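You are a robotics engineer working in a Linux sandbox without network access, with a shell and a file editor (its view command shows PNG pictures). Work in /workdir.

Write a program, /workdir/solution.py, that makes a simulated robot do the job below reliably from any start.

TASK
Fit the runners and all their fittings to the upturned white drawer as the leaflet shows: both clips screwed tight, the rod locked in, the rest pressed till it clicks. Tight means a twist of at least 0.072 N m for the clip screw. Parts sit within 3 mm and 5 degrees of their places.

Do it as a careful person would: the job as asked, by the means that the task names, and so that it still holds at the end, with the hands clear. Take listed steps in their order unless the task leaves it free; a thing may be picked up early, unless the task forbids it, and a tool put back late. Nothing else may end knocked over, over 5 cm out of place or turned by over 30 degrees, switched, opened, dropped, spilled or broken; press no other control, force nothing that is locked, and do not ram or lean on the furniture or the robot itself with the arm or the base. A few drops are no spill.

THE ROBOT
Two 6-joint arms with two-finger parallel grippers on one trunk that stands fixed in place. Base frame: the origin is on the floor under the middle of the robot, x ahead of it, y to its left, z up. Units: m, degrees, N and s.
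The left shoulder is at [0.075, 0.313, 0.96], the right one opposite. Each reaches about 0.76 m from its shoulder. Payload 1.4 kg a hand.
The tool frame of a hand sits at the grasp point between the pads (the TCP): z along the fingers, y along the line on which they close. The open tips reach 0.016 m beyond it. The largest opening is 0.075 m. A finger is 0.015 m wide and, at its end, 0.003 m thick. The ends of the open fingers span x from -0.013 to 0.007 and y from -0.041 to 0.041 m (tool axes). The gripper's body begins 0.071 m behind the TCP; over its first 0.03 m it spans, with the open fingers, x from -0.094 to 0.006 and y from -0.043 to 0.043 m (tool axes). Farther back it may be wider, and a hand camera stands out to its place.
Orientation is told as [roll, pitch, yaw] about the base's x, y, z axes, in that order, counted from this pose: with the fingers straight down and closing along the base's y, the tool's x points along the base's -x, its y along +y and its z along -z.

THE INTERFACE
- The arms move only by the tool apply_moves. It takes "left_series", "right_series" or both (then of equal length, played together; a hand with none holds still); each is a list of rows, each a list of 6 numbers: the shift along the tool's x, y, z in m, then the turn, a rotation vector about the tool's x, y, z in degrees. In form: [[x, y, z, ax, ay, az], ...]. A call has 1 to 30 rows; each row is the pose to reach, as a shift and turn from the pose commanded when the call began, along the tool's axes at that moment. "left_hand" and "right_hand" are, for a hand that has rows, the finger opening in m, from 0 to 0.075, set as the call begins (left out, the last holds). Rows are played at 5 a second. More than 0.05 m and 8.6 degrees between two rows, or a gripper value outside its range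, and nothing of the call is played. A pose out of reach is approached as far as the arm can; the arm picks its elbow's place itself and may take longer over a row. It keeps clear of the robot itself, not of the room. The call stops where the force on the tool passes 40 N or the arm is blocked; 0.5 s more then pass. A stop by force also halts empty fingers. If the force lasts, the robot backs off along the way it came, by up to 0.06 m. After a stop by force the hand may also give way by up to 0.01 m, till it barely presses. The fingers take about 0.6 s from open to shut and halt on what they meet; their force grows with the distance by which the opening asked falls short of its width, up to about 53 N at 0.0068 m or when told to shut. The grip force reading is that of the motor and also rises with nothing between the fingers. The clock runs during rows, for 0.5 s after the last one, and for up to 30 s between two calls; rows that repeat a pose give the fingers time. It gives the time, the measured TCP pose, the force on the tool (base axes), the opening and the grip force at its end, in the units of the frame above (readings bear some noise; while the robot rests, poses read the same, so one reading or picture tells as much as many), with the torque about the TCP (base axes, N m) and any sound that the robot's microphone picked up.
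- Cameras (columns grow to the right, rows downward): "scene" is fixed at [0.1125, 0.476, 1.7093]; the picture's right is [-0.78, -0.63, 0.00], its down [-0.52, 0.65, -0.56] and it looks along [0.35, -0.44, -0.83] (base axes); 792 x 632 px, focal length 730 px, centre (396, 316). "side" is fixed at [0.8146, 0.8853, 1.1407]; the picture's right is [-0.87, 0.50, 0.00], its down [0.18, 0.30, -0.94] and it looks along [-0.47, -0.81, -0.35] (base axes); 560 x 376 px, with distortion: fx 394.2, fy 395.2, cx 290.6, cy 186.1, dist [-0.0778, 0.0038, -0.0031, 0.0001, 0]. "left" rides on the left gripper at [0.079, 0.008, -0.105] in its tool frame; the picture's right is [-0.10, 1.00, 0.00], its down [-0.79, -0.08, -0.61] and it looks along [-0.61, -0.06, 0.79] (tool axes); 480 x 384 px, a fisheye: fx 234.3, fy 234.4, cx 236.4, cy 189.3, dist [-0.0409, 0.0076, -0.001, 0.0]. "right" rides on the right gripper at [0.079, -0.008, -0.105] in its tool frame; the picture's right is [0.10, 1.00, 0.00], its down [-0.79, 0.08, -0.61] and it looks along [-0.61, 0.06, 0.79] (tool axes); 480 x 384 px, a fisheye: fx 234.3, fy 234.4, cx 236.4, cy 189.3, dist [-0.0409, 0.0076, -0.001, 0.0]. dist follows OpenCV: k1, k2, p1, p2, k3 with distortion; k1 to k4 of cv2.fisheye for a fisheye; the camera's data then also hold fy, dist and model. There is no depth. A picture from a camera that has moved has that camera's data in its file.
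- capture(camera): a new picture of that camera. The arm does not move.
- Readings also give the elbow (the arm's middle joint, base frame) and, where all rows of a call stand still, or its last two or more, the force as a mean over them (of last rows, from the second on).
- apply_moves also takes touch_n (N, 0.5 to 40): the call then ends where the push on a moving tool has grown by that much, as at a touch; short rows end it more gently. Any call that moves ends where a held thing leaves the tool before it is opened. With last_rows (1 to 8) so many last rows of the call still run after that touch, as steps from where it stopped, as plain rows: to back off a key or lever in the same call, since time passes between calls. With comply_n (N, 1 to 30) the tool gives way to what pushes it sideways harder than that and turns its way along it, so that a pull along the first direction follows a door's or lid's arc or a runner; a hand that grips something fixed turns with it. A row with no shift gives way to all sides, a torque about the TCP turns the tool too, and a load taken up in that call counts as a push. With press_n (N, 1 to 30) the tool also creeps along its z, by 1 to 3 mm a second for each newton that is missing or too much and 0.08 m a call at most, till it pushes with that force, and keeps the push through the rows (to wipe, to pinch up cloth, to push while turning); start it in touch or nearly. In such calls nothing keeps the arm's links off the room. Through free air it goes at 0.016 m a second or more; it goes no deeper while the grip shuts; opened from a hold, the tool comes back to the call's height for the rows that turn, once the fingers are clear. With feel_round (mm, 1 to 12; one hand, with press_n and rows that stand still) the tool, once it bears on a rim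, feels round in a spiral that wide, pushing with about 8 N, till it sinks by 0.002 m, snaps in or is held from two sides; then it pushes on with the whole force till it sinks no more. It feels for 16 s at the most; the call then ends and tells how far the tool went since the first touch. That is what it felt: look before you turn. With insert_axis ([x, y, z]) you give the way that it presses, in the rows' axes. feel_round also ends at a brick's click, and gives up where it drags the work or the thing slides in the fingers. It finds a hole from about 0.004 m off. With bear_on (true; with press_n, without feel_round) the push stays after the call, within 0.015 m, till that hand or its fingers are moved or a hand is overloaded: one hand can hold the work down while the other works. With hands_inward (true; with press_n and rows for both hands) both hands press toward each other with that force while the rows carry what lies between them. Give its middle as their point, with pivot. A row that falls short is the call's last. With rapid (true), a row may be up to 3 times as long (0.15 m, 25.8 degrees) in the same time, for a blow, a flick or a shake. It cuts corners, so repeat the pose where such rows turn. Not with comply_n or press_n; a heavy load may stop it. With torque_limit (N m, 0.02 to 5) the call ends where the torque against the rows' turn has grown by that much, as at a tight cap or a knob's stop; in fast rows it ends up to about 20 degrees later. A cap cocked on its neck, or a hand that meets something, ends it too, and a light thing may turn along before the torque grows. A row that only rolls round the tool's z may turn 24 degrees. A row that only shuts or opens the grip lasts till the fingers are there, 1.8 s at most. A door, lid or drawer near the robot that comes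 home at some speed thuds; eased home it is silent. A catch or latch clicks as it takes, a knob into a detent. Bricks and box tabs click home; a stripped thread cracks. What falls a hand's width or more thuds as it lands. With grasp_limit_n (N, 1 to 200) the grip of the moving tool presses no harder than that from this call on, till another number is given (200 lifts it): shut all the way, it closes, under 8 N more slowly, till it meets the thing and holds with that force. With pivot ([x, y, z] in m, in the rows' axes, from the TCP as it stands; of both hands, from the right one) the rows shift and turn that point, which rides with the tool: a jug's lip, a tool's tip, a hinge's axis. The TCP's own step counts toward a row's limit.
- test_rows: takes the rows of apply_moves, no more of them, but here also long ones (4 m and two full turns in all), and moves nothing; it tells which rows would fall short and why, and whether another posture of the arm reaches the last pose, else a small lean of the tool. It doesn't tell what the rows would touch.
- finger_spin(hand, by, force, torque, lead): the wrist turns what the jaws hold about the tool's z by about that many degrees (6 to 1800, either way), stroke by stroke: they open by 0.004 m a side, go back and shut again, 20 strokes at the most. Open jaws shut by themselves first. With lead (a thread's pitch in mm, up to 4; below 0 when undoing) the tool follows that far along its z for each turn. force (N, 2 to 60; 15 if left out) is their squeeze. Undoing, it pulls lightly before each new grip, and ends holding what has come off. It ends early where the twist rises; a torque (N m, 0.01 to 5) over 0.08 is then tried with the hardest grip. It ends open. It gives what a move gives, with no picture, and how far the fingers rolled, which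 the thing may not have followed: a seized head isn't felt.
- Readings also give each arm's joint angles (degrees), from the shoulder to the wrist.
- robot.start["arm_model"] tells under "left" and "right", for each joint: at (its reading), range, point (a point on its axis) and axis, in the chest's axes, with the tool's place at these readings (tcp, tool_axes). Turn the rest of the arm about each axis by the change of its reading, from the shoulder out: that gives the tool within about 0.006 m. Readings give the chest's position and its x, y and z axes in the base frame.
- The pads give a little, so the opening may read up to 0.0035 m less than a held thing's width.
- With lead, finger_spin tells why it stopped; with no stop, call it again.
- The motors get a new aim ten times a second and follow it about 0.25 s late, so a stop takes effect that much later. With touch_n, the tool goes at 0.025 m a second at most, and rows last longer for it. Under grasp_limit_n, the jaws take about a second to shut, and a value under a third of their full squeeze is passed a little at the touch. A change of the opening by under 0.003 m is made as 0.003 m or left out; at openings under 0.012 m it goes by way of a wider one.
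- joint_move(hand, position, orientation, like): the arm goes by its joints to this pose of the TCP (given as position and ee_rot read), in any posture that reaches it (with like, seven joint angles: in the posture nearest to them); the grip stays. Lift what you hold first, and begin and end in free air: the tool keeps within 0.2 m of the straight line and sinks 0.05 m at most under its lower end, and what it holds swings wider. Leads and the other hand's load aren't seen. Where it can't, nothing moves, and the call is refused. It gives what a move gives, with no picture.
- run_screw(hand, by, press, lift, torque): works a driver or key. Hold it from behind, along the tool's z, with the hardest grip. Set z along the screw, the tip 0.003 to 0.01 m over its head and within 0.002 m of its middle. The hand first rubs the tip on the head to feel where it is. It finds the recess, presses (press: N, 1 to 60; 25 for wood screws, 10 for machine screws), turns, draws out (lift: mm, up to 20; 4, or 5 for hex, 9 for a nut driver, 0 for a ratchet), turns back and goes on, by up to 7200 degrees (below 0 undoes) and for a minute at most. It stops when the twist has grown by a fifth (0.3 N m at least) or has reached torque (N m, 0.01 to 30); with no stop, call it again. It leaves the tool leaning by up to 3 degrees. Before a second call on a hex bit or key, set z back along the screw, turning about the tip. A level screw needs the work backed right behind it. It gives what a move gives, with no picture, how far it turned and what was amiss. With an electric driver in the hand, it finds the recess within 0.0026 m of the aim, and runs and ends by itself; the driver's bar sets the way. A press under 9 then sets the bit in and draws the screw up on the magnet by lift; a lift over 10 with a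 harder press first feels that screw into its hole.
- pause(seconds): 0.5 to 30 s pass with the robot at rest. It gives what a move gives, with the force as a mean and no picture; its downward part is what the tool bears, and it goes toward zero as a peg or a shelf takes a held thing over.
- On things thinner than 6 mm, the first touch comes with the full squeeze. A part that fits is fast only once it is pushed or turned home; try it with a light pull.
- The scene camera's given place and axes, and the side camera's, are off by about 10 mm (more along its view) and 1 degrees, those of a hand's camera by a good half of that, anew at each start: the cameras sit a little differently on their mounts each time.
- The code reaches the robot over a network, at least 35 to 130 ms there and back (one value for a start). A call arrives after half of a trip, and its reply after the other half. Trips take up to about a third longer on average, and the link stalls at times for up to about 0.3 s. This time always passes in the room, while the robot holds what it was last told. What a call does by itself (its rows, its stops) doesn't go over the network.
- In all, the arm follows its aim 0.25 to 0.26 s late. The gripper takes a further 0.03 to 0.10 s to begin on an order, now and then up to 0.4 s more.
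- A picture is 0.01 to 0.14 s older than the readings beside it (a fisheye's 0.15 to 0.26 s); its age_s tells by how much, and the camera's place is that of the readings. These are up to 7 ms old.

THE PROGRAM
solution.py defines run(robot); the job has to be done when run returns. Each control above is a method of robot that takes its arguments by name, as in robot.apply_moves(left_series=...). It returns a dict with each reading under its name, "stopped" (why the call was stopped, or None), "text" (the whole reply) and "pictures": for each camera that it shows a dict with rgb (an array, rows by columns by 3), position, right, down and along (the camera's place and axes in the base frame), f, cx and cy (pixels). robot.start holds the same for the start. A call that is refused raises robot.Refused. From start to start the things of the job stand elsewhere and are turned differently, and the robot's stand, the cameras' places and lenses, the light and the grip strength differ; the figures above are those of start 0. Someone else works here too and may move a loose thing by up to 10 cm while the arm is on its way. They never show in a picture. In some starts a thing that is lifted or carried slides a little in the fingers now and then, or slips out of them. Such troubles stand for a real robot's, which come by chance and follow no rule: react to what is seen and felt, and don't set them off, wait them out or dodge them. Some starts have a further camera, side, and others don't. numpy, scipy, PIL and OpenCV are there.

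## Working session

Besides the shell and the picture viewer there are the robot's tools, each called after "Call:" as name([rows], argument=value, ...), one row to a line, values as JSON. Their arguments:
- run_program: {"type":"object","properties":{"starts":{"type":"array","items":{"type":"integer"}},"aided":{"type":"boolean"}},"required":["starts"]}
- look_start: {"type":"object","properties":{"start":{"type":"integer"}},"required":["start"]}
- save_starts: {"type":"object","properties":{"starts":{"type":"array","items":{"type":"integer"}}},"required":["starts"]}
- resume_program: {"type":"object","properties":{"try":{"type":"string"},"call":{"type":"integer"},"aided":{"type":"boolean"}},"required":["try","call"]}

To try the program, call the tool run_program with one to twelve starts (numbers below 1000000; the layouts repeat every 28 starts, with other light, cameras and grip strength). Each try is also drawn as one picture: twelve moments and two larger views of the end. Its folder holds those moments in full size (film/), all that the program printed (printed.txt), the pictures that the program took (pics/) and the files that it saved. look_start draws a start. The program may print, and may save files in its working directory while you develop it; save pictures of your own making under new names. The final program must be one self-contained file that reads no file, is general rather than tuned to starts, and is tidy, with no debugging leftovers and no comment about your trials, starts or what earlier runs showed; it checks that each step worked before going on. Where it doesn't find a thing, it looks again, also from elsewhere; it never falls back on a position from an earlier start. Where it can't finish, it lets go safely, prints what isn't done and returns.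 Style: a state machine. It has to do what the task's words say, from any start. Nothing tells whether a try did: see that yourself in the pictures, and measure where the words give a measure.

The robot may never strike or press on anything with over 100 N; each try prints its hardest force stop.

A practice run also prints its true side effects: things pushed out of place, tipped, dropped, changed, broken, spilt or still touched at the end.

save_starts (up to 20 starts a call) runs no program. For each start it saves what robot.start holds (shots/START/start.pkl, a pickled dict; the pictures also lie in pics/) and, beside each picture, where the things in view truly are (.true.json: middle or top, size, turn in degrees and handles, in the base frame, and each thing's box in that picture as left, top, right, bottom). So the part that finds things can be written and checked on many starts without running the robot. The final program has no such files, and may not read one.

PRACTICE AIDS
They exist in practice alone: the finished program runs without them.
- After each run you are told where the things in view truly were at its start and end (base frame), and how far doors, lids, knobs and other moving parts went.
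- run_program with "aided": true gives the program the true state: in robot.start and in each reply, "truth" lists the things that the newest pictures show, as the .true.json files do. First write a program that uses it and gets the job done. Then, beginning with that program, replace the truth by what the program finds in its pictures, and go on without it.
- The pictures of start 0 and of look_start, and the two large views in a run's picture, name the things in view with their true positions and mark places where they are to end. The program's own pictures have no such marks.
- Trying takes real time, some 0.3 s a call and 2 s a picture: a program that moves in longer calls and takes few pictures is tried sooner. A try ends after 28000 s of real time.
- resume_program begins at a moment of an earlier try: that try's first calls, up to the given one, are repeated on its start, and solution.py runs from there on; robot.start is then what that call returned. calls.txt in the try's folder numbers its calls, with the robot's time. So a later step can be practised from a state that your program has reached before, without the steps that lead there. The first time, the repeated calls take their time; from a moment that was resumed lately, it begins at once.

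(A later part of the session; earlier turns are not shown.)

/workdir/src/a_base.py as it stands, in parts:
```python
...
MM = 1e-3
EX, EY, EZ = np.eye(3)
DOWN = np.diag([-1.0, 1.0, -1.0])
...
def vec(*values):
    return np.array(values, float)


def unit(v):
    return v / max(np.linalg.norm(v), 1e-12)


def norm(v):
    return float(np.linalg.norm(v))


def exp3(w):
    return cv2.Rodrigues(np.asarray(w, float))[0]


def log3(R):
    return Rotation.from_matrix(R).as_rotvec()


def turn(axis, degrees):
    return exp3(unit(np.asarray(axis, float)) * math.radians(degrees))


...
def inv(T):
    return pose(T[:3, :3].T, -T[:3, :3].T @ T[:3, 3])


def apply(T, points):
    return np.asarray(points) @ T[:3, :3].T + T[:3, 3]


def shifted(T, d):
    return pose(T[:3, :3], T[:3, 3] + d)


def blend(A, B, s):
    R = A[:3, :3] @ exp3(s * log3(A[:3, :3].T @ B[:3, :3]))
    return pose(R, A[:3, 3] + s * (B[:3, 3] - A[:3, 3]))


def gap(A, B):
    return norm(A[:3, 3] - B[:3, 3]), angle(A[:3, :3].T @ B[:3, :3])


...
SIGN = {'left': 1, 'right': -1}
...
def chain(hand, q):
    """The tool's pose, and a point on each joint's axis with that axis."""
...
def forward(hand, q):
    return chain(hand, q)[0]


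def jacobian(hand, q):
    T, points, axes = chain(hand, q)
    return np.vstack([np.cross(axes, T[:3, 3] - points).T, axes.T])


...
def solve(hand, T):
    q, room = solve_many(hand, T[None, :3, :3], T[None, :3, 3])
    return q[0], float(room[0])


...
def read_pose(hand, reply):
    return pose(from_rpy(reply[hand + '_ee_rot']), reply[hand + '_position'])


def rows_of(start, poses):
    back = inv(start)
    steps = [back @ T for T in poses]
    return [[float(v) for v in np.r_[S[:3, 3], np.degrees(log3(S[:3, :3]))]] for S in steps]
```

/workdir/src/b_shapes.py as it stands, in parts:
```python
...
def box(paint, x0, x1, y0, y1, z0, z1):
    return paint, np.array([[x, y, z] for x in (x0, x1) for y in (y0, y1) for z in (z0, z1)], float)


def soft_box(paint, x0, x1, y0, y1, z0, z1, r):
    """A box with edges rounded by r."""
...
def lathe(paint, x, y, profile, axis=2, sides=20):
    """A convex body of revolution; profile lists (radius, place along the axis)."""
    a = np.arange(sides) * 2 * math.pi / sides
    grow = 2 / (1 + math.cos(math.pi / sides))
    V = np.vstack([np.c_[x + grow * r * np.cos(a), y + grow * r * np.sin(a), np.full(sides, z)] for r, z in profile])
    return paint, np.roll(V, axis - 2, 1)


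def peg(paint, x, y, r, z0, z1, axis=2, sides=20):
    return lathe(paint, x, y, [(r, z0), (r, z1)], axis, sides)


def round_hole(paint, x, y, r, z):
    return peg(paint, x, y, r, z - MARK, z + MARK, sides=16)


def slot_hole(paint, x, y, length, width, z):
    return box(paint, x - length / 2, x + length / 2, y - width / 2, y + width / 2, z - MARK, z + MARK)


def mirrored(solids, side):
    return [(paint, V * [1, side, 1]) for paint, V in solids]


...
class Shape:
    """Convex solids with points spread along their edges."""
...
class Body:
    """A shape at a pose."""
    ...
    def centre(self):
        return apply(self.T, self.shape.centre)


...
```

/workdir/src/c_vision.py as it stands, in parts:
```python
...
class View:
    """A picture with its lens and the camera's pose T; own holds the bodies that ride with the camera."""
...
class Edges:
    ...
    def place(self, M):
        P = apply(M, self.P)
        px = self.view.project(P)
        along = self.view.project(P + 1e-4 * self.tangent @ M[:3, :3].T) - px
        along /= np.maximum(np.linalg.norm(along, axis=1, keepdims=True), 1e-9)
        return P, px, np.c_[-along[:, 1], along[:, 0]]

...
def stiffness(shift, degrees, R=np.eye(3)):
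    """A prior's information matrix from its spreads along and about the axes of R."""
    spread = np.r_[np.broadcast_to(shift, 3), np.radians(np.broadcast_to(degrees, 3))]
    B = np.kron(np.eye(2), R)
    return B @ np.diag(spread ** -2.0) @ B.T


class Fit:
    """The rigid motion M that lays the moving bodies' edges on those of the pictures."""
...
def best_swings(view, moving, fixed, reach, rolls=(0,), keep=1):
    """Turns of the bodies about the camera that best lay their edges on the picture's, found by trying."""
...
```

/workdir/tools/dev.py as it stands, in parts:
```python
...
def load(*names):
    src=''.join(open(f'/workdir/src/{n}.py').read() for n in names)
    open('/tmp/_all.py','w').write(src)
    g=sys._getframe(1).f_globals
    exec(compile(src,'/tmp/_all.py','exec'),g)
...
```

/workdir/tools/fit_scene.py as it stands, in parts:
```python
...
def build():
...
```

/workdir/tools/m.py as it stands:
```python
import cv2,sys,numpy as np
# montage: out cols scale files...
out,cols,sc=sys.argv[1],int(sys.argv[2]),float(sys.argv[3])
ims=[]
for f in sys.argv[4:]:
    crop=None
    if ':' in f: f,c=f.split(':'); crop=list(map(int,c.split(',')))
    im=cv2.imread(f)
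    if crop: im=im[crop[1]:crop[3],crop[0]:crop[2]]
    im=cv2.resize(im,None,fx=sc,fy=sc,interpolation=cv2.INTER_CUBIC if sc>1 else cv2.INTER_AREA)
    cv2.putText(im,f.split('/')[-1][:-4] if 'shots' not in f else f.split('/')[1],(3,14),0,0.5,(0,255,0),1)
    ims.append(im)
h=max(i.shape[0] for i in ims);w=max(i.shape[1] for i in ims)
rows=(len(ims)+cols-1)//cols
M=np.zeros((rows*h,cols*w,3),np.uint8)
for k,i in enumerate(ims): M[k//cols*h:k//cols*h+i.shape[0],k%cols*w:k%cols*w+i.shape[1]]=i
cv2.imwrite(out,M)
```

```bash
cd /workdir && python -c "
import pickle
P=pickle.load(open('v/grip.pkl','rb'))[0];print({k:round(v,1) for k,v in P.items() if k[0] in 'sbcpz'})"
cat > src/d_models.py <<'E'

# ---------------------------------------------------------------- the job's things, in mm
# The board frame has its origin on the table under the middle of the board, with x away from the robot.
# A part's frame has its origin on the face that bears when the part is home, with z up and x as the board's.

BOARD_TOP, FLOOR_TOP = 18, 85
CLIP_AT, RUNNER_AT = vec(-88, 72, FLOOR_TOP), vec(0, 114, FLOOR_TOP)
CLIP_TOP, RUNNER_TOP = CLIP_AT + vec(0, 0, 12), RUNNER_AT + vec(0, 0, 22)
CLIP_PEGS, RUNNER_PEGS = [(-4, -17), (-18, 18)], [(-80, 4), (80, 4)]


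def clip_solids(side):
    return [box('black', -11, 26, -26, 26, 0, 12), box('black', -26, -11, -9, 26, 0, 12),
            round_hole('deep', -12, 0, 2.4, 12), round_hole('deep', 12, 12, 3.1, 12),
            slot_hole('deep', 14, -14, 14.8, 5.7, 12)] + [peg('black', x, y, 2.8, -6, 0, sides=12) for x, y in CLIP_PEGS]


def screw_solids(side):
    return [lathe('steel', 0, 0, [(4.5, 0), (4.5, 3), (3.6, 4)], sides=16), peg('steel', 0, 0, 2, -18, 0, sides=12)]


def wheel_solids(side):
    return [peg('grey', 0, 0, 10.8, 0, 9.8), peg('grey', 0, 0, 2.8, -7, 0, sides=12)]


def lever_solids(side):
    return [soft_box('red', -21, 21, -7, 7, 0, 9.7, 1.2), soft_box('red', 13, 21, -7, 7, 6, 17.6, 1.2),
            box('red', -6, 8, -2.5, 2.5, -7, 0)]


def runner_solids(side):
    holes = [round_hole('deep', -100, 0, 3.2, 21.8), slot_hole('deep', 0, 0, 30.8, 5.8, 21.8),
             slot_hole('deep', 94, 0, 14.6, 5.8, 21.8)]
    lugs = [box('steel', x - 15, x + 15, 11, 13, 21.8, 37.5) for x in (-59, 59)]
    return [box('steel', -117, 117, -13, 13, 0, 21.8)] + holes + lugs \
        + [peg('steel', x, y, 2.8, -6, 0, sides=12) for x, y in RUNNER_PEGS]


def damper_solids(side):
    return [soft_box('blue', -26, 26, -8, 8, 0, 15.7, 1.5), box('blue', -21, 9, -2.5, 2.5, -6, 0),
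            peg('steel', 0, 8, 1.7, -42, -26, 0, 10), box('ivory', -47, -42, -4.8, 4.8, 2.5, 13.5)]


def buffer_solids(side):
    return [lathe('black', 0, 0, [(7.8, 0), (7.8, 11), (7, 13), (5, 14)]), peg('black', 0, 0, 2.8, -7, 0, sides=12)]


def bearing_solids(side):
    paint = 'ivory' if side > 0 else 'black'
    return [box(paint, -13.8, -4.6, -10.8, 10.8, 0, 21.6), box(paint, 4.6, 13.8, -10.8, 10.8, 0, 21.6),
            box(paint, -4.6, 4.6, -10.8, 10.8, 0, 7.5), box(paint, -7, 7, -2.5, 2.5, -6, 0)]


def rod_solids(side):
    return [peg('steel', 0, 0, 4.1, -124, 124, 0, 12)] + [peg('grey', 0, 0, 9.6, x - 4, x + 4, 0, 16) for x in (-97, 97)]


def lock_solids(side):
    return [soft_box('orange', -14, 14, -11, 11, 0, 8.6, 1), box('orange', -4, 4, -10, 10, -5, 0)]


class Kind:
    """A kind of part, as it lies on the left side: its places, what it goes into and how deep."""

    def __init__(self, name, solids, slot, seat, host, depth, folds):
        self.name, self.solids, self.slot, self.seat = name, solids, slot, seat
        self.host, self.depth, self.folds = host, depth * MM, folds


ROUND = 0
KINDS = {k.name: k for k in (
    Kind('clip', clip_solids, vec(-115, 285, BOARD_TOP), CLIP_AT, 'drawer', 6, 1),
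    Kind('screw', screw_solids, vec(-135, 345, BOARD_TOP + 8), CLIP_TOP + vec(-12, 0, 0), 'clip', 18, ROUND),
    Kind('wheel', wheel_solids, vec(-80, 345, BOARD_TOP), CLIP_TOP + vec(12, 12, 0), 'clip', 7, ROUND),
    Kind('lever', lever_solids, vec(-31, 285, BOARD_TOP), CLIP_TOP + vec(13, -14, 0), 'clip', 7, 1),
    Kind('runner', runner_solids, vec(0, 212, BOARD_TOP), RUNNER_AT, 'drawer', 6, 1),
    Kind('damper', damper_solids, vec(76, 275, BOARD_TOP), RUNNER_TOP + vec(6, 0, 0), 'runner', 6, 1),
    Kind('buffer', buffer_solids, vec(-25, 345, BOARD_TOP), RUNNER_TOP + vec(-100, 0, 0), 'runner', 7, ROUND),
    Kind('bearing', bearing_solids, vec(40, 330, BOARD_TOP), RUNNER_TOP + vec(94, 0, 0), 'runner', 6, 2),
    Kind('rod', rod_solids, vec(0, 395, 36), vec(94, 0, RUNNER_TOP[2] + 12), 'bearing', 14, 2),
    Kind('lock', lock_solids, vec(105, 330, BOARD_TOP), RUNNER_TOP + vec(94, 0, 22), 'bearing', 5, 2))}


def both_sides(solids):
    return solids + mirrored(solids, -1)


def table_solids():
    return [box('table', -208, 520, -605, 590, -30, 0)]


def board_solids():
    top = BOARD_TOP
    stops = [box('block', 96, 137.5, 140.5, 152.5, top, 29.5), box('block', -132, -102, 155.7, 167.7, top, 29.5),
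             box('block', -145.5, -133.7, 130, 167.7, top, 29.5)]
    slots = [slot_hole('pit', 105, 330, 8.6, 20, top), slot_hole('pit', -30, 285, 14.8, 5.8, top),
             slot_hole('pit', 70, 275, 30.8, 5.8, top), slot_hole('pit', 40, 330, 14.8, 5.8, top),
             round_hole('pit', -80, 345, 3.1, top), round_hole('pit', -25, 345, 3.1, top), round_hole('pit', -135, 345, 2.3, top)]
    slots += [round_hole('pit', x - 115, y + 285, 3.1, top) for x, y in CLIP_PEGS]
    slots += [round_hole('pit', x, y + 212, 3.1, top) for x, y in RUNNER_PEGS]
    cradle = [box('block', x - 5, x + 5, 395 + a, 395 + b, top, 37.5) for x in (-60, 60) for a, b in ((4.6, 10), (-10, -4.6))]
    return [box('board', -175, 175, -430, 430, 0, top)] + both_sides(stops + slots) + cradle


def driver_solids():
    y, z = -395, 33
    rails = [box('block', -105, 100, y + a, y + a + 5, BOARD_TOP, 25) for a in (-23, 18)]
    return rails + [peg('yellow', y, z, 15, -108, -92, 0, 12), lathe('black', y, z, [(17, -92), (17, -55), (13, -25)], 0, 12),
                    peg('yellow', y, z, 13, -25, -2, 0, 12), peg('steel', y, z, 3, -2, 100, 0, 8)]


def drawer_solids():
    holes = [round_hole('bore', *(CLIP_AT[:2] + at), 3.1, FLOOR_TOP) for at in CLIP_PEGS]
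    holes += [round_hole('bore', *(RUNNER_AT[:2] + at), 3.1, FLOOR_TOP) for at in RUNNER_PEGS]
    half = [box('white', -115, 125, 127.8, 140, BOARD_TOP, 98), round_hole('bore', -100, 72, 2.3, FLOOR_TOP)] + holes
    return [box('white', -115, 125, -127.8, 127.8, BOARD_TOP, FLOOR_TOP), box('white', 112.6, 125, -96.2, 96.2, FLOOR_TOP, 98),
            box('walnut', -132.8, -114.9, -154.8, 154.8, BOARD_TOP, 110)] + both_sides(half)


# ---------------------------------------------------------------- the gripper, in mm and in its tool frame

FINGER = [(9.6, 6.6, -3.9, 0, 0, 2.5, 3.4), (8, 6.4, -5.6, 0, 0, 3.1, 3.8), (-4, 6.7, -16.3, 0.6, -0.1, 5, 5.7),
          (-18, 7, -29, 1.5, 0.8, 7.4, 8.2), (-34, 7.3, -43, 2.7, 1.7, 13.9, 14.9), (-48, 7.1, -58.5, 3.4, 3.3, 20, 20.6),
          (-62, 9.4, -95, 5.6, 4.7, 22.8, 25.7), (-71, 3.9, -92.8, 7.5, 8.9, 25, 23.5)]
TIP, WIDEST = 11.3 * MM, 0.075


def finger_solids():
    """A finger whose pad lies in the plane y = 0."""
    rings = [[[near, a, z], [far, b, z], [near, c, z], [far, d, z]] for z, near, far, a, b, c, d in FINGER]
    return [('hand', np.array(upper + lower, float)) for upper, lower in zip(rings, rings[1:])]


def palm_solids():
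    return [box('hand', -84, -2, -39, 39, -91.5, -76.7), peg('hand', -44, 0, 28.4, -165, -91.5, sides=12)]


class Gripper:
    """The bodies of a hand and the place where its camera is meant to sit."""

    def __init__(self, hand):
        self.side = side = SIGN[hand]
        slide = lambda x0, x1: [box('hand', x0, x1, -35, 20, -77, -70.6)]
        self.fingers = [Shape(mirrored(finger_solids() + slide(-41.7, 5.7), side), 2),
                        Shape(mirrored(finger_solids() + slide(-93.7, -46.3), -side), 2)]
        self.palm = Shape(palm_solids(), 3)
        along = unit(vec(-0.6085, -0.06 * side, 0.7914))
        right = unit(np.cross(along, EZ))
        self.camera = pose(np.c_[right, np.cross(along, right), along], (0.0794, 0.0078 * side, -0.1047))

    def bodies(self, opening, T=np.eye(4)):
        half = self.side * opening / 2
        return [Body(self.fingers[0], T @ pose(None, (0, half, 0))), Body(self.fingers[1], T @ pose(None, (0, -half, 0))),
                Body(self.palm, T)]
E
cat > src/e_arm.py <<'E'

# ---------------------------------------------------------------- one arm

PLAY = np.radians([0.35, 1.2, 0.9, 0.7, 0.55, 0.6])
SPRING = vec(80, 80, 80, 10, 10, 10)
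SHAKE = PLAY * vec(1, -1, 1, -1, 1, 1)


class Calibration:
    """Learns how far the true tool pose, in the board frame, lies from the one that is read."""

    SPREAD = np.r_[[0.015] * 3, np.radians([1.0] * 3), np.radians([0.6, 1.0, 1.0, 3.5, 2.0, 1.5]), [0.003, 0.003, 0.005],
                   np.radians([1.0] * 3), np.radians([0.08] * 6), np.radians([1.5, 1.5, 4.0, 2.0])]
    USUAL = np.r_[np.zeros(7), np.radians([0.0] * 5), 0, 0, 0.004, np.zeros(3),
                  np.radians([0.22, 0.08, 0.03, 0.08, 0.13, 0.08, 2.0, -1.0, 5.0, 2.5])]
    LOCAL = np.r_[[0.0006] * 3, np.radians([0.12] * 3)]

    def __init__(self, hand, board):
        self.hand, self.board = hand, board
        self.x = np.r_[self.USUAL, np.zeros(6)]
        self.P = np.diag(np.r_[self.SPREAD, self.LOCAL] ** 2)
        self.last = None

    def _kept(self, q):
        return 0.0 if self.last is None else math.exp(-norm(q - self.last) / 0.5)

    def _features(self, T, lag):
        q = solve(self.hand, T)[0]
        _, points, axes = chain(self.hand, q)
        J, R, none = jacobian(self.hand, q), T[:3, :3], np.zeros((3, 3))
        weight = (np.cross(apply(T, vec(-0.03, 0, -0.1)) - points, -EZ) * axes).sum(1)
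        lever = np.cross(np.eye(3), T[:3, 3] - vec(0.4, 0.2 * SIGN[self.hand], 0.8)).T
        return q, np.hstack([np.r_[np.eye(3), none], np.r_[lever, np.eye(3)], J, np.r_[R, none], np.r_[none, R],
                             J * np.tanh(lag / PLAY), (J * weight)[:, 1:5]])

    def error(self, T, lag=np.zeros(6)):
        q, F = self._features(T, lag)
        return F @ self.x[:-6] + self._kept(q) * self.x[-6:]

    def doubt(self, T):
        q, F = self._features(T, np.zeros(6))
        return F @ self.P[:-6, :-6] @ F.T + np.diag(self.LOCAL ** 2)

    def true(self, read, lag=np.zeros(6)):
        e = self.error(read, lag)
        return inv(self.board) @ pose(exp3(e[3:]) @ read[:3, :3], read[:3, 3] + e[:3])

    def reading(self, T):
        """The reading at which the tool truly has the pose T."""
        goal = read = self.board @ T
        for _ in range(3):
            e = self.error(read)
            read = pose(exp3(-e[3:]) @ goal[:3, :3], goal[:3, 3] - e[:3])
        return read

    def learn(self, read, lag, T, covariance):
        q, F = self._features(read, lag)
        kept = self._kept(q)
        fade = np.r_[np.ones(len(self.x) - 6), [kept] * 6]
        self.x, self.P = self.x * fade, self.P * np.outer(fade, fade)
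        self.P[-6:, -6:] += np.diag(self.LOCAL ** 2 * (1.03 - kept ** 2))
        seen = self.board @ T
        H = np.c_[F, np.eye(6)]
        miss = np.r_[seen[:3, 3] - read[:3, 3], log3(seen[:3, :3] @ read[:3, :3].T)] - H @ self.x
        gain = self.P @ H.T @ np.linalg.inv(H @ self.P @ H.T + covariance)
        self.x, self.P, self.last = self.x + gain @ miss, self.P - gain @ H @ self.P, q


class Arm:
    """Moves one hand. Its joints are soft springs with friction, so fine moves shake them loose."""

    def __init__(self, robot, hand, board):
        self.robot, self.hand, self.side = robot, hand, SIGN[hand]
        self.gripper, self.calibration = Gripper(hand), Calibration(hand, board)
        self.mount = self.gripper.camera
        self.opening, self.heard = WIDEST, []
        self.take(robot.start)
        self.command = self.read

    def take(self, reply):
        self.reply, self.read = reply, read_pose(self.hand, reply)
        self.q = solve(self.hand, self.read)[0]
        self.width, self.squeeze = reply[self.hand + '_grip_width'], reply[self.hand + '_grasp_force']
        self.force = np.array(reply.get(self.hand + '_mean force', reply[self.hand + '_ft_force']))

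    def lag(self):
        return np.clip(self.q - solve(self.hand, self.command)[0], -2 * PLAY, 2 * PLAY)

    def pose(self):
        return self.calibration.true(self.read, self.lag())

    def joints_for(self, T):
        return solve(self.hand, self.calibration.reading(T))[0]

    def play(self, path, opening=None, **options):
        """Commands these joint angles in turn, one a row; tells whether all were played."""
        poses = []
        for q in path:
            T, before = forward(self.hand, q), poses[-1] if poses else self.command
            shift, swing = gap(before, T)
            n = int(max(shift / 0.048, swing / 8.3)) + 1
            poses += [blend(before, T, (i + 1) / n) for i in range(n)]
        if opening is not None:
            self.opening = options[self.hand + '_hand'] = float(np.clip(opening, 0, WIDEST))
        for first in range(0, len(poses), 30):
            rows = poses[first:first + 30]
            self.take(self.robot.apply_moves(**{self.hand + '_series': rows_of(self.command, rows)}, **options))
            self.command = self.read if self.reply['stopped'] else rows[-1]
            if self.reply['stopped']:
                return False
        return True

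    def hold(self, rows=1, opening=None, **options):
        return self.play([solve(self.hand, self.command)[0]] * rows, opening, **options)

    def glide(self, goals, opening=None, rest=2, pace=1.0):
        """Goes through these joint angles, straight in joint space."""
        path, q = [], solve(self.hand, self.command)[0]
        for goal in goals:
            middle = [forward(self.hand, q + (goal - q) * s) for s in (0, 0.5, 1)]
            shift, swing = np.add(gap(*middle[:2]), gap(*middle[1:]))
            n = int(max(shift / 0.04, swing / 7.5, np.abs(goal - q).max() / 0.2) / pace) + 1
            path += [q + (goal - q) * (i + 1) / n for i in range(n)]
            q = goal
        return self.play(path + [q] * rest, opening)

    @staticmethod
    def shaken(centres, first=1.5, last=0.7):
        """Rows that swing every joint about these centres by about its friction's play."""
        sizes = np.linspace(first, last, len(centres))
        return [q + (-1) ** i * size * SHAKE for i, (q, size) in enumerate(zip(centres, sizes)) for _ in (0, 1)]

    def settle(self, T, swings=6, opening=None):
        """Comes to rest at the true pose T in free air, with no friction left in the joints."""
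        q = self.joints_for(T)
        done = self.play(self.shaken([q] * swings) + [q], opening)
        self.command = self.read
        return done

    def view(self):
        view = View(self.robot.capture(camera=self.hand)['pictures'][self.hand])
        view.T = self.pose() @ self.mount
        view.own = self.gripper.bodies(self.width, inv(self.mount))
        return view

    def find_mount(self, picture):
        """Takes the camera's true place on the gripper from the outlines of the fingers."""
        view = View(picture)
        view.T = self.gripper.camera
        bodies = self.gripper.bodies(self.width)
        fits = [Fit([view], bodies, [], view.T[:3, 3], stiffness(0.003, 0.5), start, (10, 8, 6, 4, 2, 1.5))
                for start in best_swings(view, bodies, [], 16, keep=3)]
        self.mount = inv(max(fits, key=lambda fit: fit.score).M) @ view.T
E
cat > src/f_scene.py <<'E'

# ---------------------------------------------------------------- what is known of the scene

class Part:
    """One part: where it belongs, where it is (T) and in what state."""

    def __init__(self, kind, hand):
        self.kind, self.hand, self.side = kind, hand, SIGN[hand]
        self.name = kind.name if kind.name == 'rod' else f'{hand} {kind.name}'
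        self.shape = Shape(mirrored(kind.solids(self.side), self.side), 3 if kind.name in ('runner', 'rod') else 1.5)
        flip = vec(1, self.side, 1) * MM
        self.slot = pose(None, kind.slot * flip)
        self.seat = pose(turn(EZ, 90) if kind.name == 'rod' else None, kind.seat * flip)
        self.T, self.state = self.slot, 'slot'

    def body(self, T=None):
        return Body(self.shape, self.T if T is None else T, self.name)


class Scene:
    def __init__(self):
        self.table = Body(Shape(table_solids(), 20), np.eye(4), 'table')
        self.board = Body(Shape(board_solids(), 4), np.eye(4), 'board')
        self.driver = Body(Shape(driver_solids(), 10), np.eye(4), 'driver')
        self.drawer = Body(Shape(drawer_solids(), 3), np.eye(4), 'drawer')
        self.parts = [Part(kind, hand) for kind in KINDS.values() for hand in SIGN if (kind.name, hand) != ('rod', 'right')]

    def part(self, kind, hand):
        return next(p for p in self.parts if p.kind.name == kind and p.hand == hand)

    def bodies(self, *states, without=None):
        return [p.body() for p in self.parts if p.state in states and p is not without]

    def landmarks(self, without=None):
        return [self.board, self.drawer] + self.bodies('slot', 'home', without=without)

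    def surroundings(self, without=None):
        return [self.table, self.driver] + self.bodies('loose', without=without)

    def locate(self, view, covariance, without=None):
        """Corrects a view's pose by the board and what is fixed on it; covariance is about the camera's place."""
        moving, fixed, eye = self.landmarks(without), self.surroundings(without), view.T[:3, 3]
        prior = np.linalg.inv(covariance)
        spread = view.focal[0] * (math.sqrt(np.trace(covariance[3:, 3:])) + math.sqrt(np.trace(covariance[:3, :3])) / 0.2)
        best = Fit([view], moving, fixed, eye, prior, None, (4, 2.5, 1.5)) if spread < 8 else None
        if best is None or best.score < 0.5:
            rolls = (-4, -2, 0, 2, 4) if spread > 12 else (0,)
            for start in best_swings(view, moving, fixed, min(max(2 * spread, 10), 36), rolls, 3):
                fit = Fit([view], moving, fixed, eye, prior / 4, start, (10, 8, 6, 4, 2.5, 1.5))
                best = fit if best is None or fit.score > best.score else best
                if best.score > 0.6:
                    break
        return best


def about(covariance, old, new):
    """The covariance of a shift and turn about one point, told about another."""
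    A = np.eye(6)
    A[:3, 3:] = np.cross(np.eye(3), new - old).T
    return A @ covariance @ A.T


def look(arm, scene, without=None):
    """A picture from the hand whose pose is found from the scene; the arm learns from it."""
    view, tool = arm.view(), arm.pose()
    eye = view.T[:3, 3]
    fit = scene.locate(view, 4 * about(arm.calibration.doubt(arm.read), tool[:3, 3], eye), without)
    view.placed = fit.score > 0.42 and fit.count > 60
    view.score = fit.score
    if view.placed:
        view.T = inv(fit.M) @ view.T
        tool = view.T @ inv(arm.mount)
        arm.calibration.learn(arm.read, arm.lag(), tool, about(fit.covariance, eye, tool[:3, 3]))
    view.tool = tool
    return view
E
cat > src/x_dev.py <<'E'

import pickle,os
np.set_printoptions(precision=2,suppress=True,linewidth=200)
LOG=open('log.txt','w',buffering=1)
def log(*a): print(*a,file=LOG)
NAMES={'clip':'locking clip','screw':'clip screw','wheel':'height wheel','lever':'release lever','runner':'runner','damper':'soft close damper','buffer':'end buffer','bearing':'rod bearing','rod':'pinion rod','lock':'rod lock'}
def true_board(robot):
    t=[t for t in robot.start['truth'] if t['name']=='right runner'][0]['centre']
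    return pose(None,(t[0],t[1]+0.212,0.72))
class Spy:
    def __init__(s,robot): s.r=robot;s.start=robot.start;s.Refused=robot.Refused;s.n=0;s.truth=robot.start.get('truth');s.t=0
    def __getattr__(s,name):
        def call(**k):
            r=getattr(s.r,name)(**k);s.n+=1;s.t=r.get('t',s.t)
            if r.get('truth'): s.truth=r['truth']
            extra={a:b for a,b in r.items() if a not in('text','pictures','truth','t','taken') and not a.startswith(('left_','right_','chest')) and 'joints allow' not in a and b}
            if extra: log(f'   #{s.n} t={s.t:.0f}',name,extra)
            return r
        return call
def told(robot,board,part,near):
    L=[t for t in robot.truth if NAMES[part.kind.name] in t['name']]
    if not L: return None
    t=min(L,key=lambda t:norm(t['centre']-board[:3,3]-near))
    return ((t['centre']-board[:3,3])*1e3).round(0),t['yaw'],t['tilt'],((np.array(t['foot_top_z'])-.72)*1e3).round(0)
def off(A,B): return np.r_[(A-B)[:3,3]*1e3,np.degrees(log3(A[:3,:3]@B[:3,:3].T))]
E
cat > src/x_ins.py <<'E'

GRASP={'clip':(0,vec(8,0,2),52),'wheel':(0,vec(0,0,2),22),'lever':(0,vec(1,0,2),14),'runner':(0,vec(0,0,14),26),'damper':(0,vec(-6,0,5),16),'buffer':(0,vec(0,0,3),16),'bearing':(90,vec(0,0,9),28),'lock':(0,vec(0,0,1.5),22),'screw':(0,vec(0,0,0),9)}
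def run(robot):
    robot=Spy(robot);board=true_board(robot);scene=Scene();mode=int(os.getcwd().split('start')[1])//28
    arms={h:Arm(robot,h,board) for h in SIGN}
    for p in scene.parts:
        t=told(robot,board,p,p.slot[:3,3])
        if t is not None and norm(t[0][:2]*MM-p.slot[:2,3])>0.02 and (p.side>0 or p.kind.name in('wheel','buffer')): p.state='lost'
    for h,a in arms.items():
        a.find_mount(robot.start['pictures'][h]);a.glide([solve(h,pose(DOWN,[0.25,0.45*a.side,0.95]))[0]])
    h='left';a=arms[h]
    for x,y,yaw in((-0.03,0.3,0),(0.02,0.1,40),(-0.06,0.1,-40)):
        a.glide([a.joints_for(pose(turn(EZ,yaw)@DOWN,(x,y,0.19)))]);T=a.pose();v=look(a,scene);log('cal',round(v.score,2),off(v.tool,T))
    for kind in('clip','wheel','lever','runner','damper','buffer','bearing'):
        p=scene.part(kind,h)
        if p.state!='slot': continue
        yaw,tip,width=GRASP[kind];R=turn(EY,-12)@turn(EZ,yaw)@DOWN if yaw==0 else turn(EZ,yaw)@DOWN
        G=pose(R,tip*MM-TIP*R[:,2]);log('==',kind,robot.t)
        T=p.T@G;up=lambda T,d:shifted(T,vec(0,0,d))
        high=lambda T:up(T,0.175-T[2,3])
        a.glide([a.joints_for(high(a.pose())),a.joints_for(high(T)),a.joints_for(up(T,0.035))],opening=width*MM+0.02)
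        X=a.pose();v=look(a,scene);log('hover',round(v.score,2),off(v.tool,X))
        a.settle(up(T,0.02));a.glide([a.joints_for(up(T,0.003))],rest=0);a.settle(up(T,0.001));v=look(a,scene);log('at',round(v.score,2),off(v.tool,T))
        a.hold(6,opening=0);v=look(a,scene);log('shut',round(v.score,2),off(v.tool,T),a.width,a.squeeze)
        held=inv(v.tool)@p.T;p.state='held'
        T0=v.tool;a.play(a.shaken([a.joints_for(up(T0,d)) for d in(0.004,0.008,0.013,0.02)],1.2,1));a.glide([a.joints_for(high(T0))])
        v=look(a,scene);b=p.body(v.tool@held);F=Fit([v],[b],scene.landmarks()+scene.surroundings(),b.centre(),stiffness(0.0005,1))
        log('lifted',round(v.score,2),round(F.score,2),off(F.M@b.T,b.T),told(robot,board,p,b.centre()),b.centre()*1e3)
        goal=lambda d:up(p.seat,d)@inv(held);D=p.kind.depth
        a.glide([a.joints_for(high(goal(0))),a.joints_for(goal(D+0.012))]);a.settle(goal(D+0.008));v=look(a,scene);log('over',round(v.score,2),off(v.tool@held,p.seat))
        a.settle(goal(D+0.003),10);v=look(a,scene);log('over',round(v.score,2),off(v.tool@held,p.seat),told(robot,board,p,p.seat[:3,3]))
        def state(tag):
            v=look(a,scene);log(tag,round(v.score,2),off(v.tool@held,p.seat),'kin',off(a.pose()@held,p.seat)[:3],'F',a.force,told(robot,board,p,p.seat[:3,3]))
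        if mode==0:
            def pushed(f):
                q=a.joints_for(goal(0.002));J=jacobian(h,q);at=(goal(0.002)@held)[:3,3]-goal(0.002)[:3,3]
                return q+J.T@np.r_[-f*EZ,np.cross(at,-f*EZ)]/SPRING
            a.play(a.shaken([a.joints_for(goal(d)) for d in np.linspace(D+0.002,0.002,6)]+[pushed(2)]*4,1.4,1.3));state('down')
            f0=2
            for f in(6,12,20,30):
                a.play(a.shaken([pushed(x) for x in np.linspace(f0,f,4)],1.3,1.1)+[pushed(f)]*2);f0=f;state(f'push{f}')
            a.glide([pushed(0)])
        else:
            ax=[float(x) for x in a.pose()[:3,:3].T@-EZ]
            a.hold(3,press_n=25,feel_round=4,insert_axis=ax);log(a.reply['text'][:0]);state('felt')
            for k in range(2):
                a.glide([a.q+0*PLAY]) if 0 else None
            C=a.read;a.command=shifted(C,vec(0,0,-0.04));a.glide([solve(h,C)[0]]);log('relax',a.force)
        a.hold(4,opening=width*MM+0.012);T=a.pose()
        a.glide([a.joints_for(up(T,0.02)),a.joints_for(up(T,0.06))]);a.settle(up(T,0.06));p.T,p.state=p.seat,'home';v=look(a,scene);log('after',round(v.score,2),told(robot,board,p,p.seat[:3,3]))
E
cat > build.sh <<'E'
#!/bin/sh
# usage: build.sh module...   (core modules are always included)
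cd /workdir/src && cat a_base.py b_shapes.py c_vision.py d_models.py e_arm.py f_scene.py $(for m in "$@"; do echo $m.py; done) > ../solution.py && python -m py_compile ../solution.py
E
chmod +x build.sh; ./build.sh x_dev x_ins
```

```text
{'z0': 9.6, 'sx1': 5.7, 'sx0': -41.7, 'sz1': -70.6, 'sz0': -77.0, 'sy': -35.1, 'bx1': -0.1, 'bx0': -85.3, 'by': 39.4, 'bz1': -76.7, 'bz0': -91.5, 'cr': 28.4, 'cz': -151.4, 'px1': -8.5, 'py': 37.5, 'pz0': -97.7}
```

Call:
run_program(starts=[10,38], aided=true)

```text
start 10: the program ran to its end; ended at 381 s after 225 calls; force stops 2, the hardest at 41 N; side effects: none; picture: runs/013_start10/film.png
truly, at the start (base frame, m): left locking clip middle [0.338, 0.22, 0.741], turned -90.0 degrees; right locking clip middle [0.338, -0.35, 0.741], turned -90.0 degrees; pinion rod middle [0.453, 0.33, 0.756], turned 0.0 degrees; clip screw middle [0.318, 0.28, 0.739], turned -90.0 degrees; release lever middle [0.422, 0.22, 0.743], turned -90.0 degrees; height wheel middle [0.373, 0.28, 0.739], turned -90.0 degrees; left runner middle [0.453, 0.147, 0.754], turned -90.0 degrees; end buffer middle [0.428, 0.28, 0.741], turned -90.0 degrees; soft close damper middle [0.519, 0.21, 0.743], turned -90.0 degrees; white rod bearing middle [0.493, 0.265, 0.746], turned -90.0 degrees; rod lock middle [0.496, 0.379, 0.727], turned -1.0 degrees; clip screw middle [0.318, -0.41, 0.739], turned -90.0 degrees; release lever middle [0.422, -0.35, 0.743], turned -90.0 degrees; height wheel middle [0.265, -0.209, 0.731], turned -72.0 degrees; right runner middle [0.453, -0.277, 0.754], turned -90.0 degrees; end buffer middle [0.388, -0.51, 0.728], turned 17.0 degrees
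truly, at the end (base frame, m): left locking clip middle [0.368, 0.005, 0.812], turned -99.0 degrees; right locking clip middle [0.338, -0.35, 0.741], turned -90.0 degrees; pinion rod middle [0.453, 0.33, 0.756], turned 0.0 degrees; clip screw middle [0.318, 0.28, 0.739], turned -90.0 degrees; release lever middle [0.382, -0.011, 0.825], turned -100.0 degrees; height wheel middle [0.384, 0.015, 0.822], turned -87.0 degrees; left runner middle [0.454, 0.056, 0.835], turned -77.0 degrees; end buffer middle [0.356, 0.075, 0.849], turned -77.0 degrees; soft close damper middle [0.458, 0.174, 0.749], turned 107.0 degrees; white rod bearing middle [0.532, 0.067, 0.832], turned -97.0 degrees; rod lock middle [0.496, 0.379, 0.727], turned 0.0 degrees; release lever middle [0.422, -0.35, 0.743], turned -90.0 degrees; height wheel middle [0.265, -0.209, 0.731], turned -72.0 degrees; right runner middle [0.453, -0.277, 0.754], turned -90.0 degrees; end buffer middle [0.388, -0.51, 0.728], turned 17.0 degrees; soft close damper middle [0.519, -0.34, 0.743], turned -90.0 degrees

start 38: the program ran to its end; ended at 385 s after 169 calls; force stops 0; side effects: none; picture: runs/013_start38/film.png
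truly, at the start (base frame, m): left locking clip middle [0.338, 0.22, 0.741], turned -90.0 degrees; right locking clip middle [0.338, -0.35, 0.741], turned -90.0 degrees; pinion rod middle [0.453, 0.33, 0.756], turned 0.0 degrees; clip screw middle [0.318, 0.28, 0.739], turned -90.0 degrees; release lever middle [0.422, 0.22, 0.743], turned -90.0 degrees; height wheel middle [0.373, 0.28, 0.739], turned -90.0 degrees; left runner middle [0.453, 0.147, 0.754], turned -90.0 degrees; end buffer middle [0.428, 0.28, 0.741], turned -90.0 degrees; soft close damper middle [0.519, 0.21, 0.743], turned -90.0 degrees; white rod bearing middle [0.493, 0.265, 0.746], turned -90.0 degrees; rod lock middle [0.496, 0.379, 0.727], turned -1.0 degrees; clip screw middle [0.318, -0.41, 0.739], turned -90.0 degrees; release lever middle [0.422, -0.35, 0.743], turned -90.0 degrees; height wheel middle [0.265, -0.209, 0.731], turned -72.0 degrees; right runner middle [0.453, -0.277, 0.754], turned -90.0 degrees; end buffer middle [0.388, -0.51, 0.728], turned 17.0 degrees
truly, at the end (base frame, m): left locking clip middle [0.365, 0.027, 0.813], turned -88.0 degrees; right locking clip middle [0.338, -0.35, 0.741], turned -90.0 degrees; pinion rod middle [0.453, 0.33, 0.756], turned 0.0 degrees; clip screw middle [0.318, 0.28, 0.739], turned -90.0 degrees; release lever middle [0.378, -0.01, 0.817], turned -90.0 degrees; height wheel middle [0.486, -0.001, 0.816], turned -31.0 degrees; left runner middle [0.434, 0.05, 0.835], turned -93.0 degrees; end buffer middle [0.39, 0.161, 0.748], turned -69.0 degrees; soft close damper middle [0.427, -0.029, 0.813], turned 178.0 degrees; white rod bearing middle [0.5, 0.128, 0.749], turned 59.0 degrees; rod lock middle [0.496, 0.379, 0.727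], turned 0.0 degrees; release lever middle [0.422, -0.35, 0.743], turned -90.0 degrees; height wheel middle [0.265, -0.209, 0.731], turned -72.0 degrees; right runner middle [0.453, -0.277, 0.754], turned -90.0 degrees; end buffer middle [0.388, -0.51, 0.728], turned 17.0 degrees; soft close damper middle [0.518, -0.34, 0.743], turned -90.0 degrees
```

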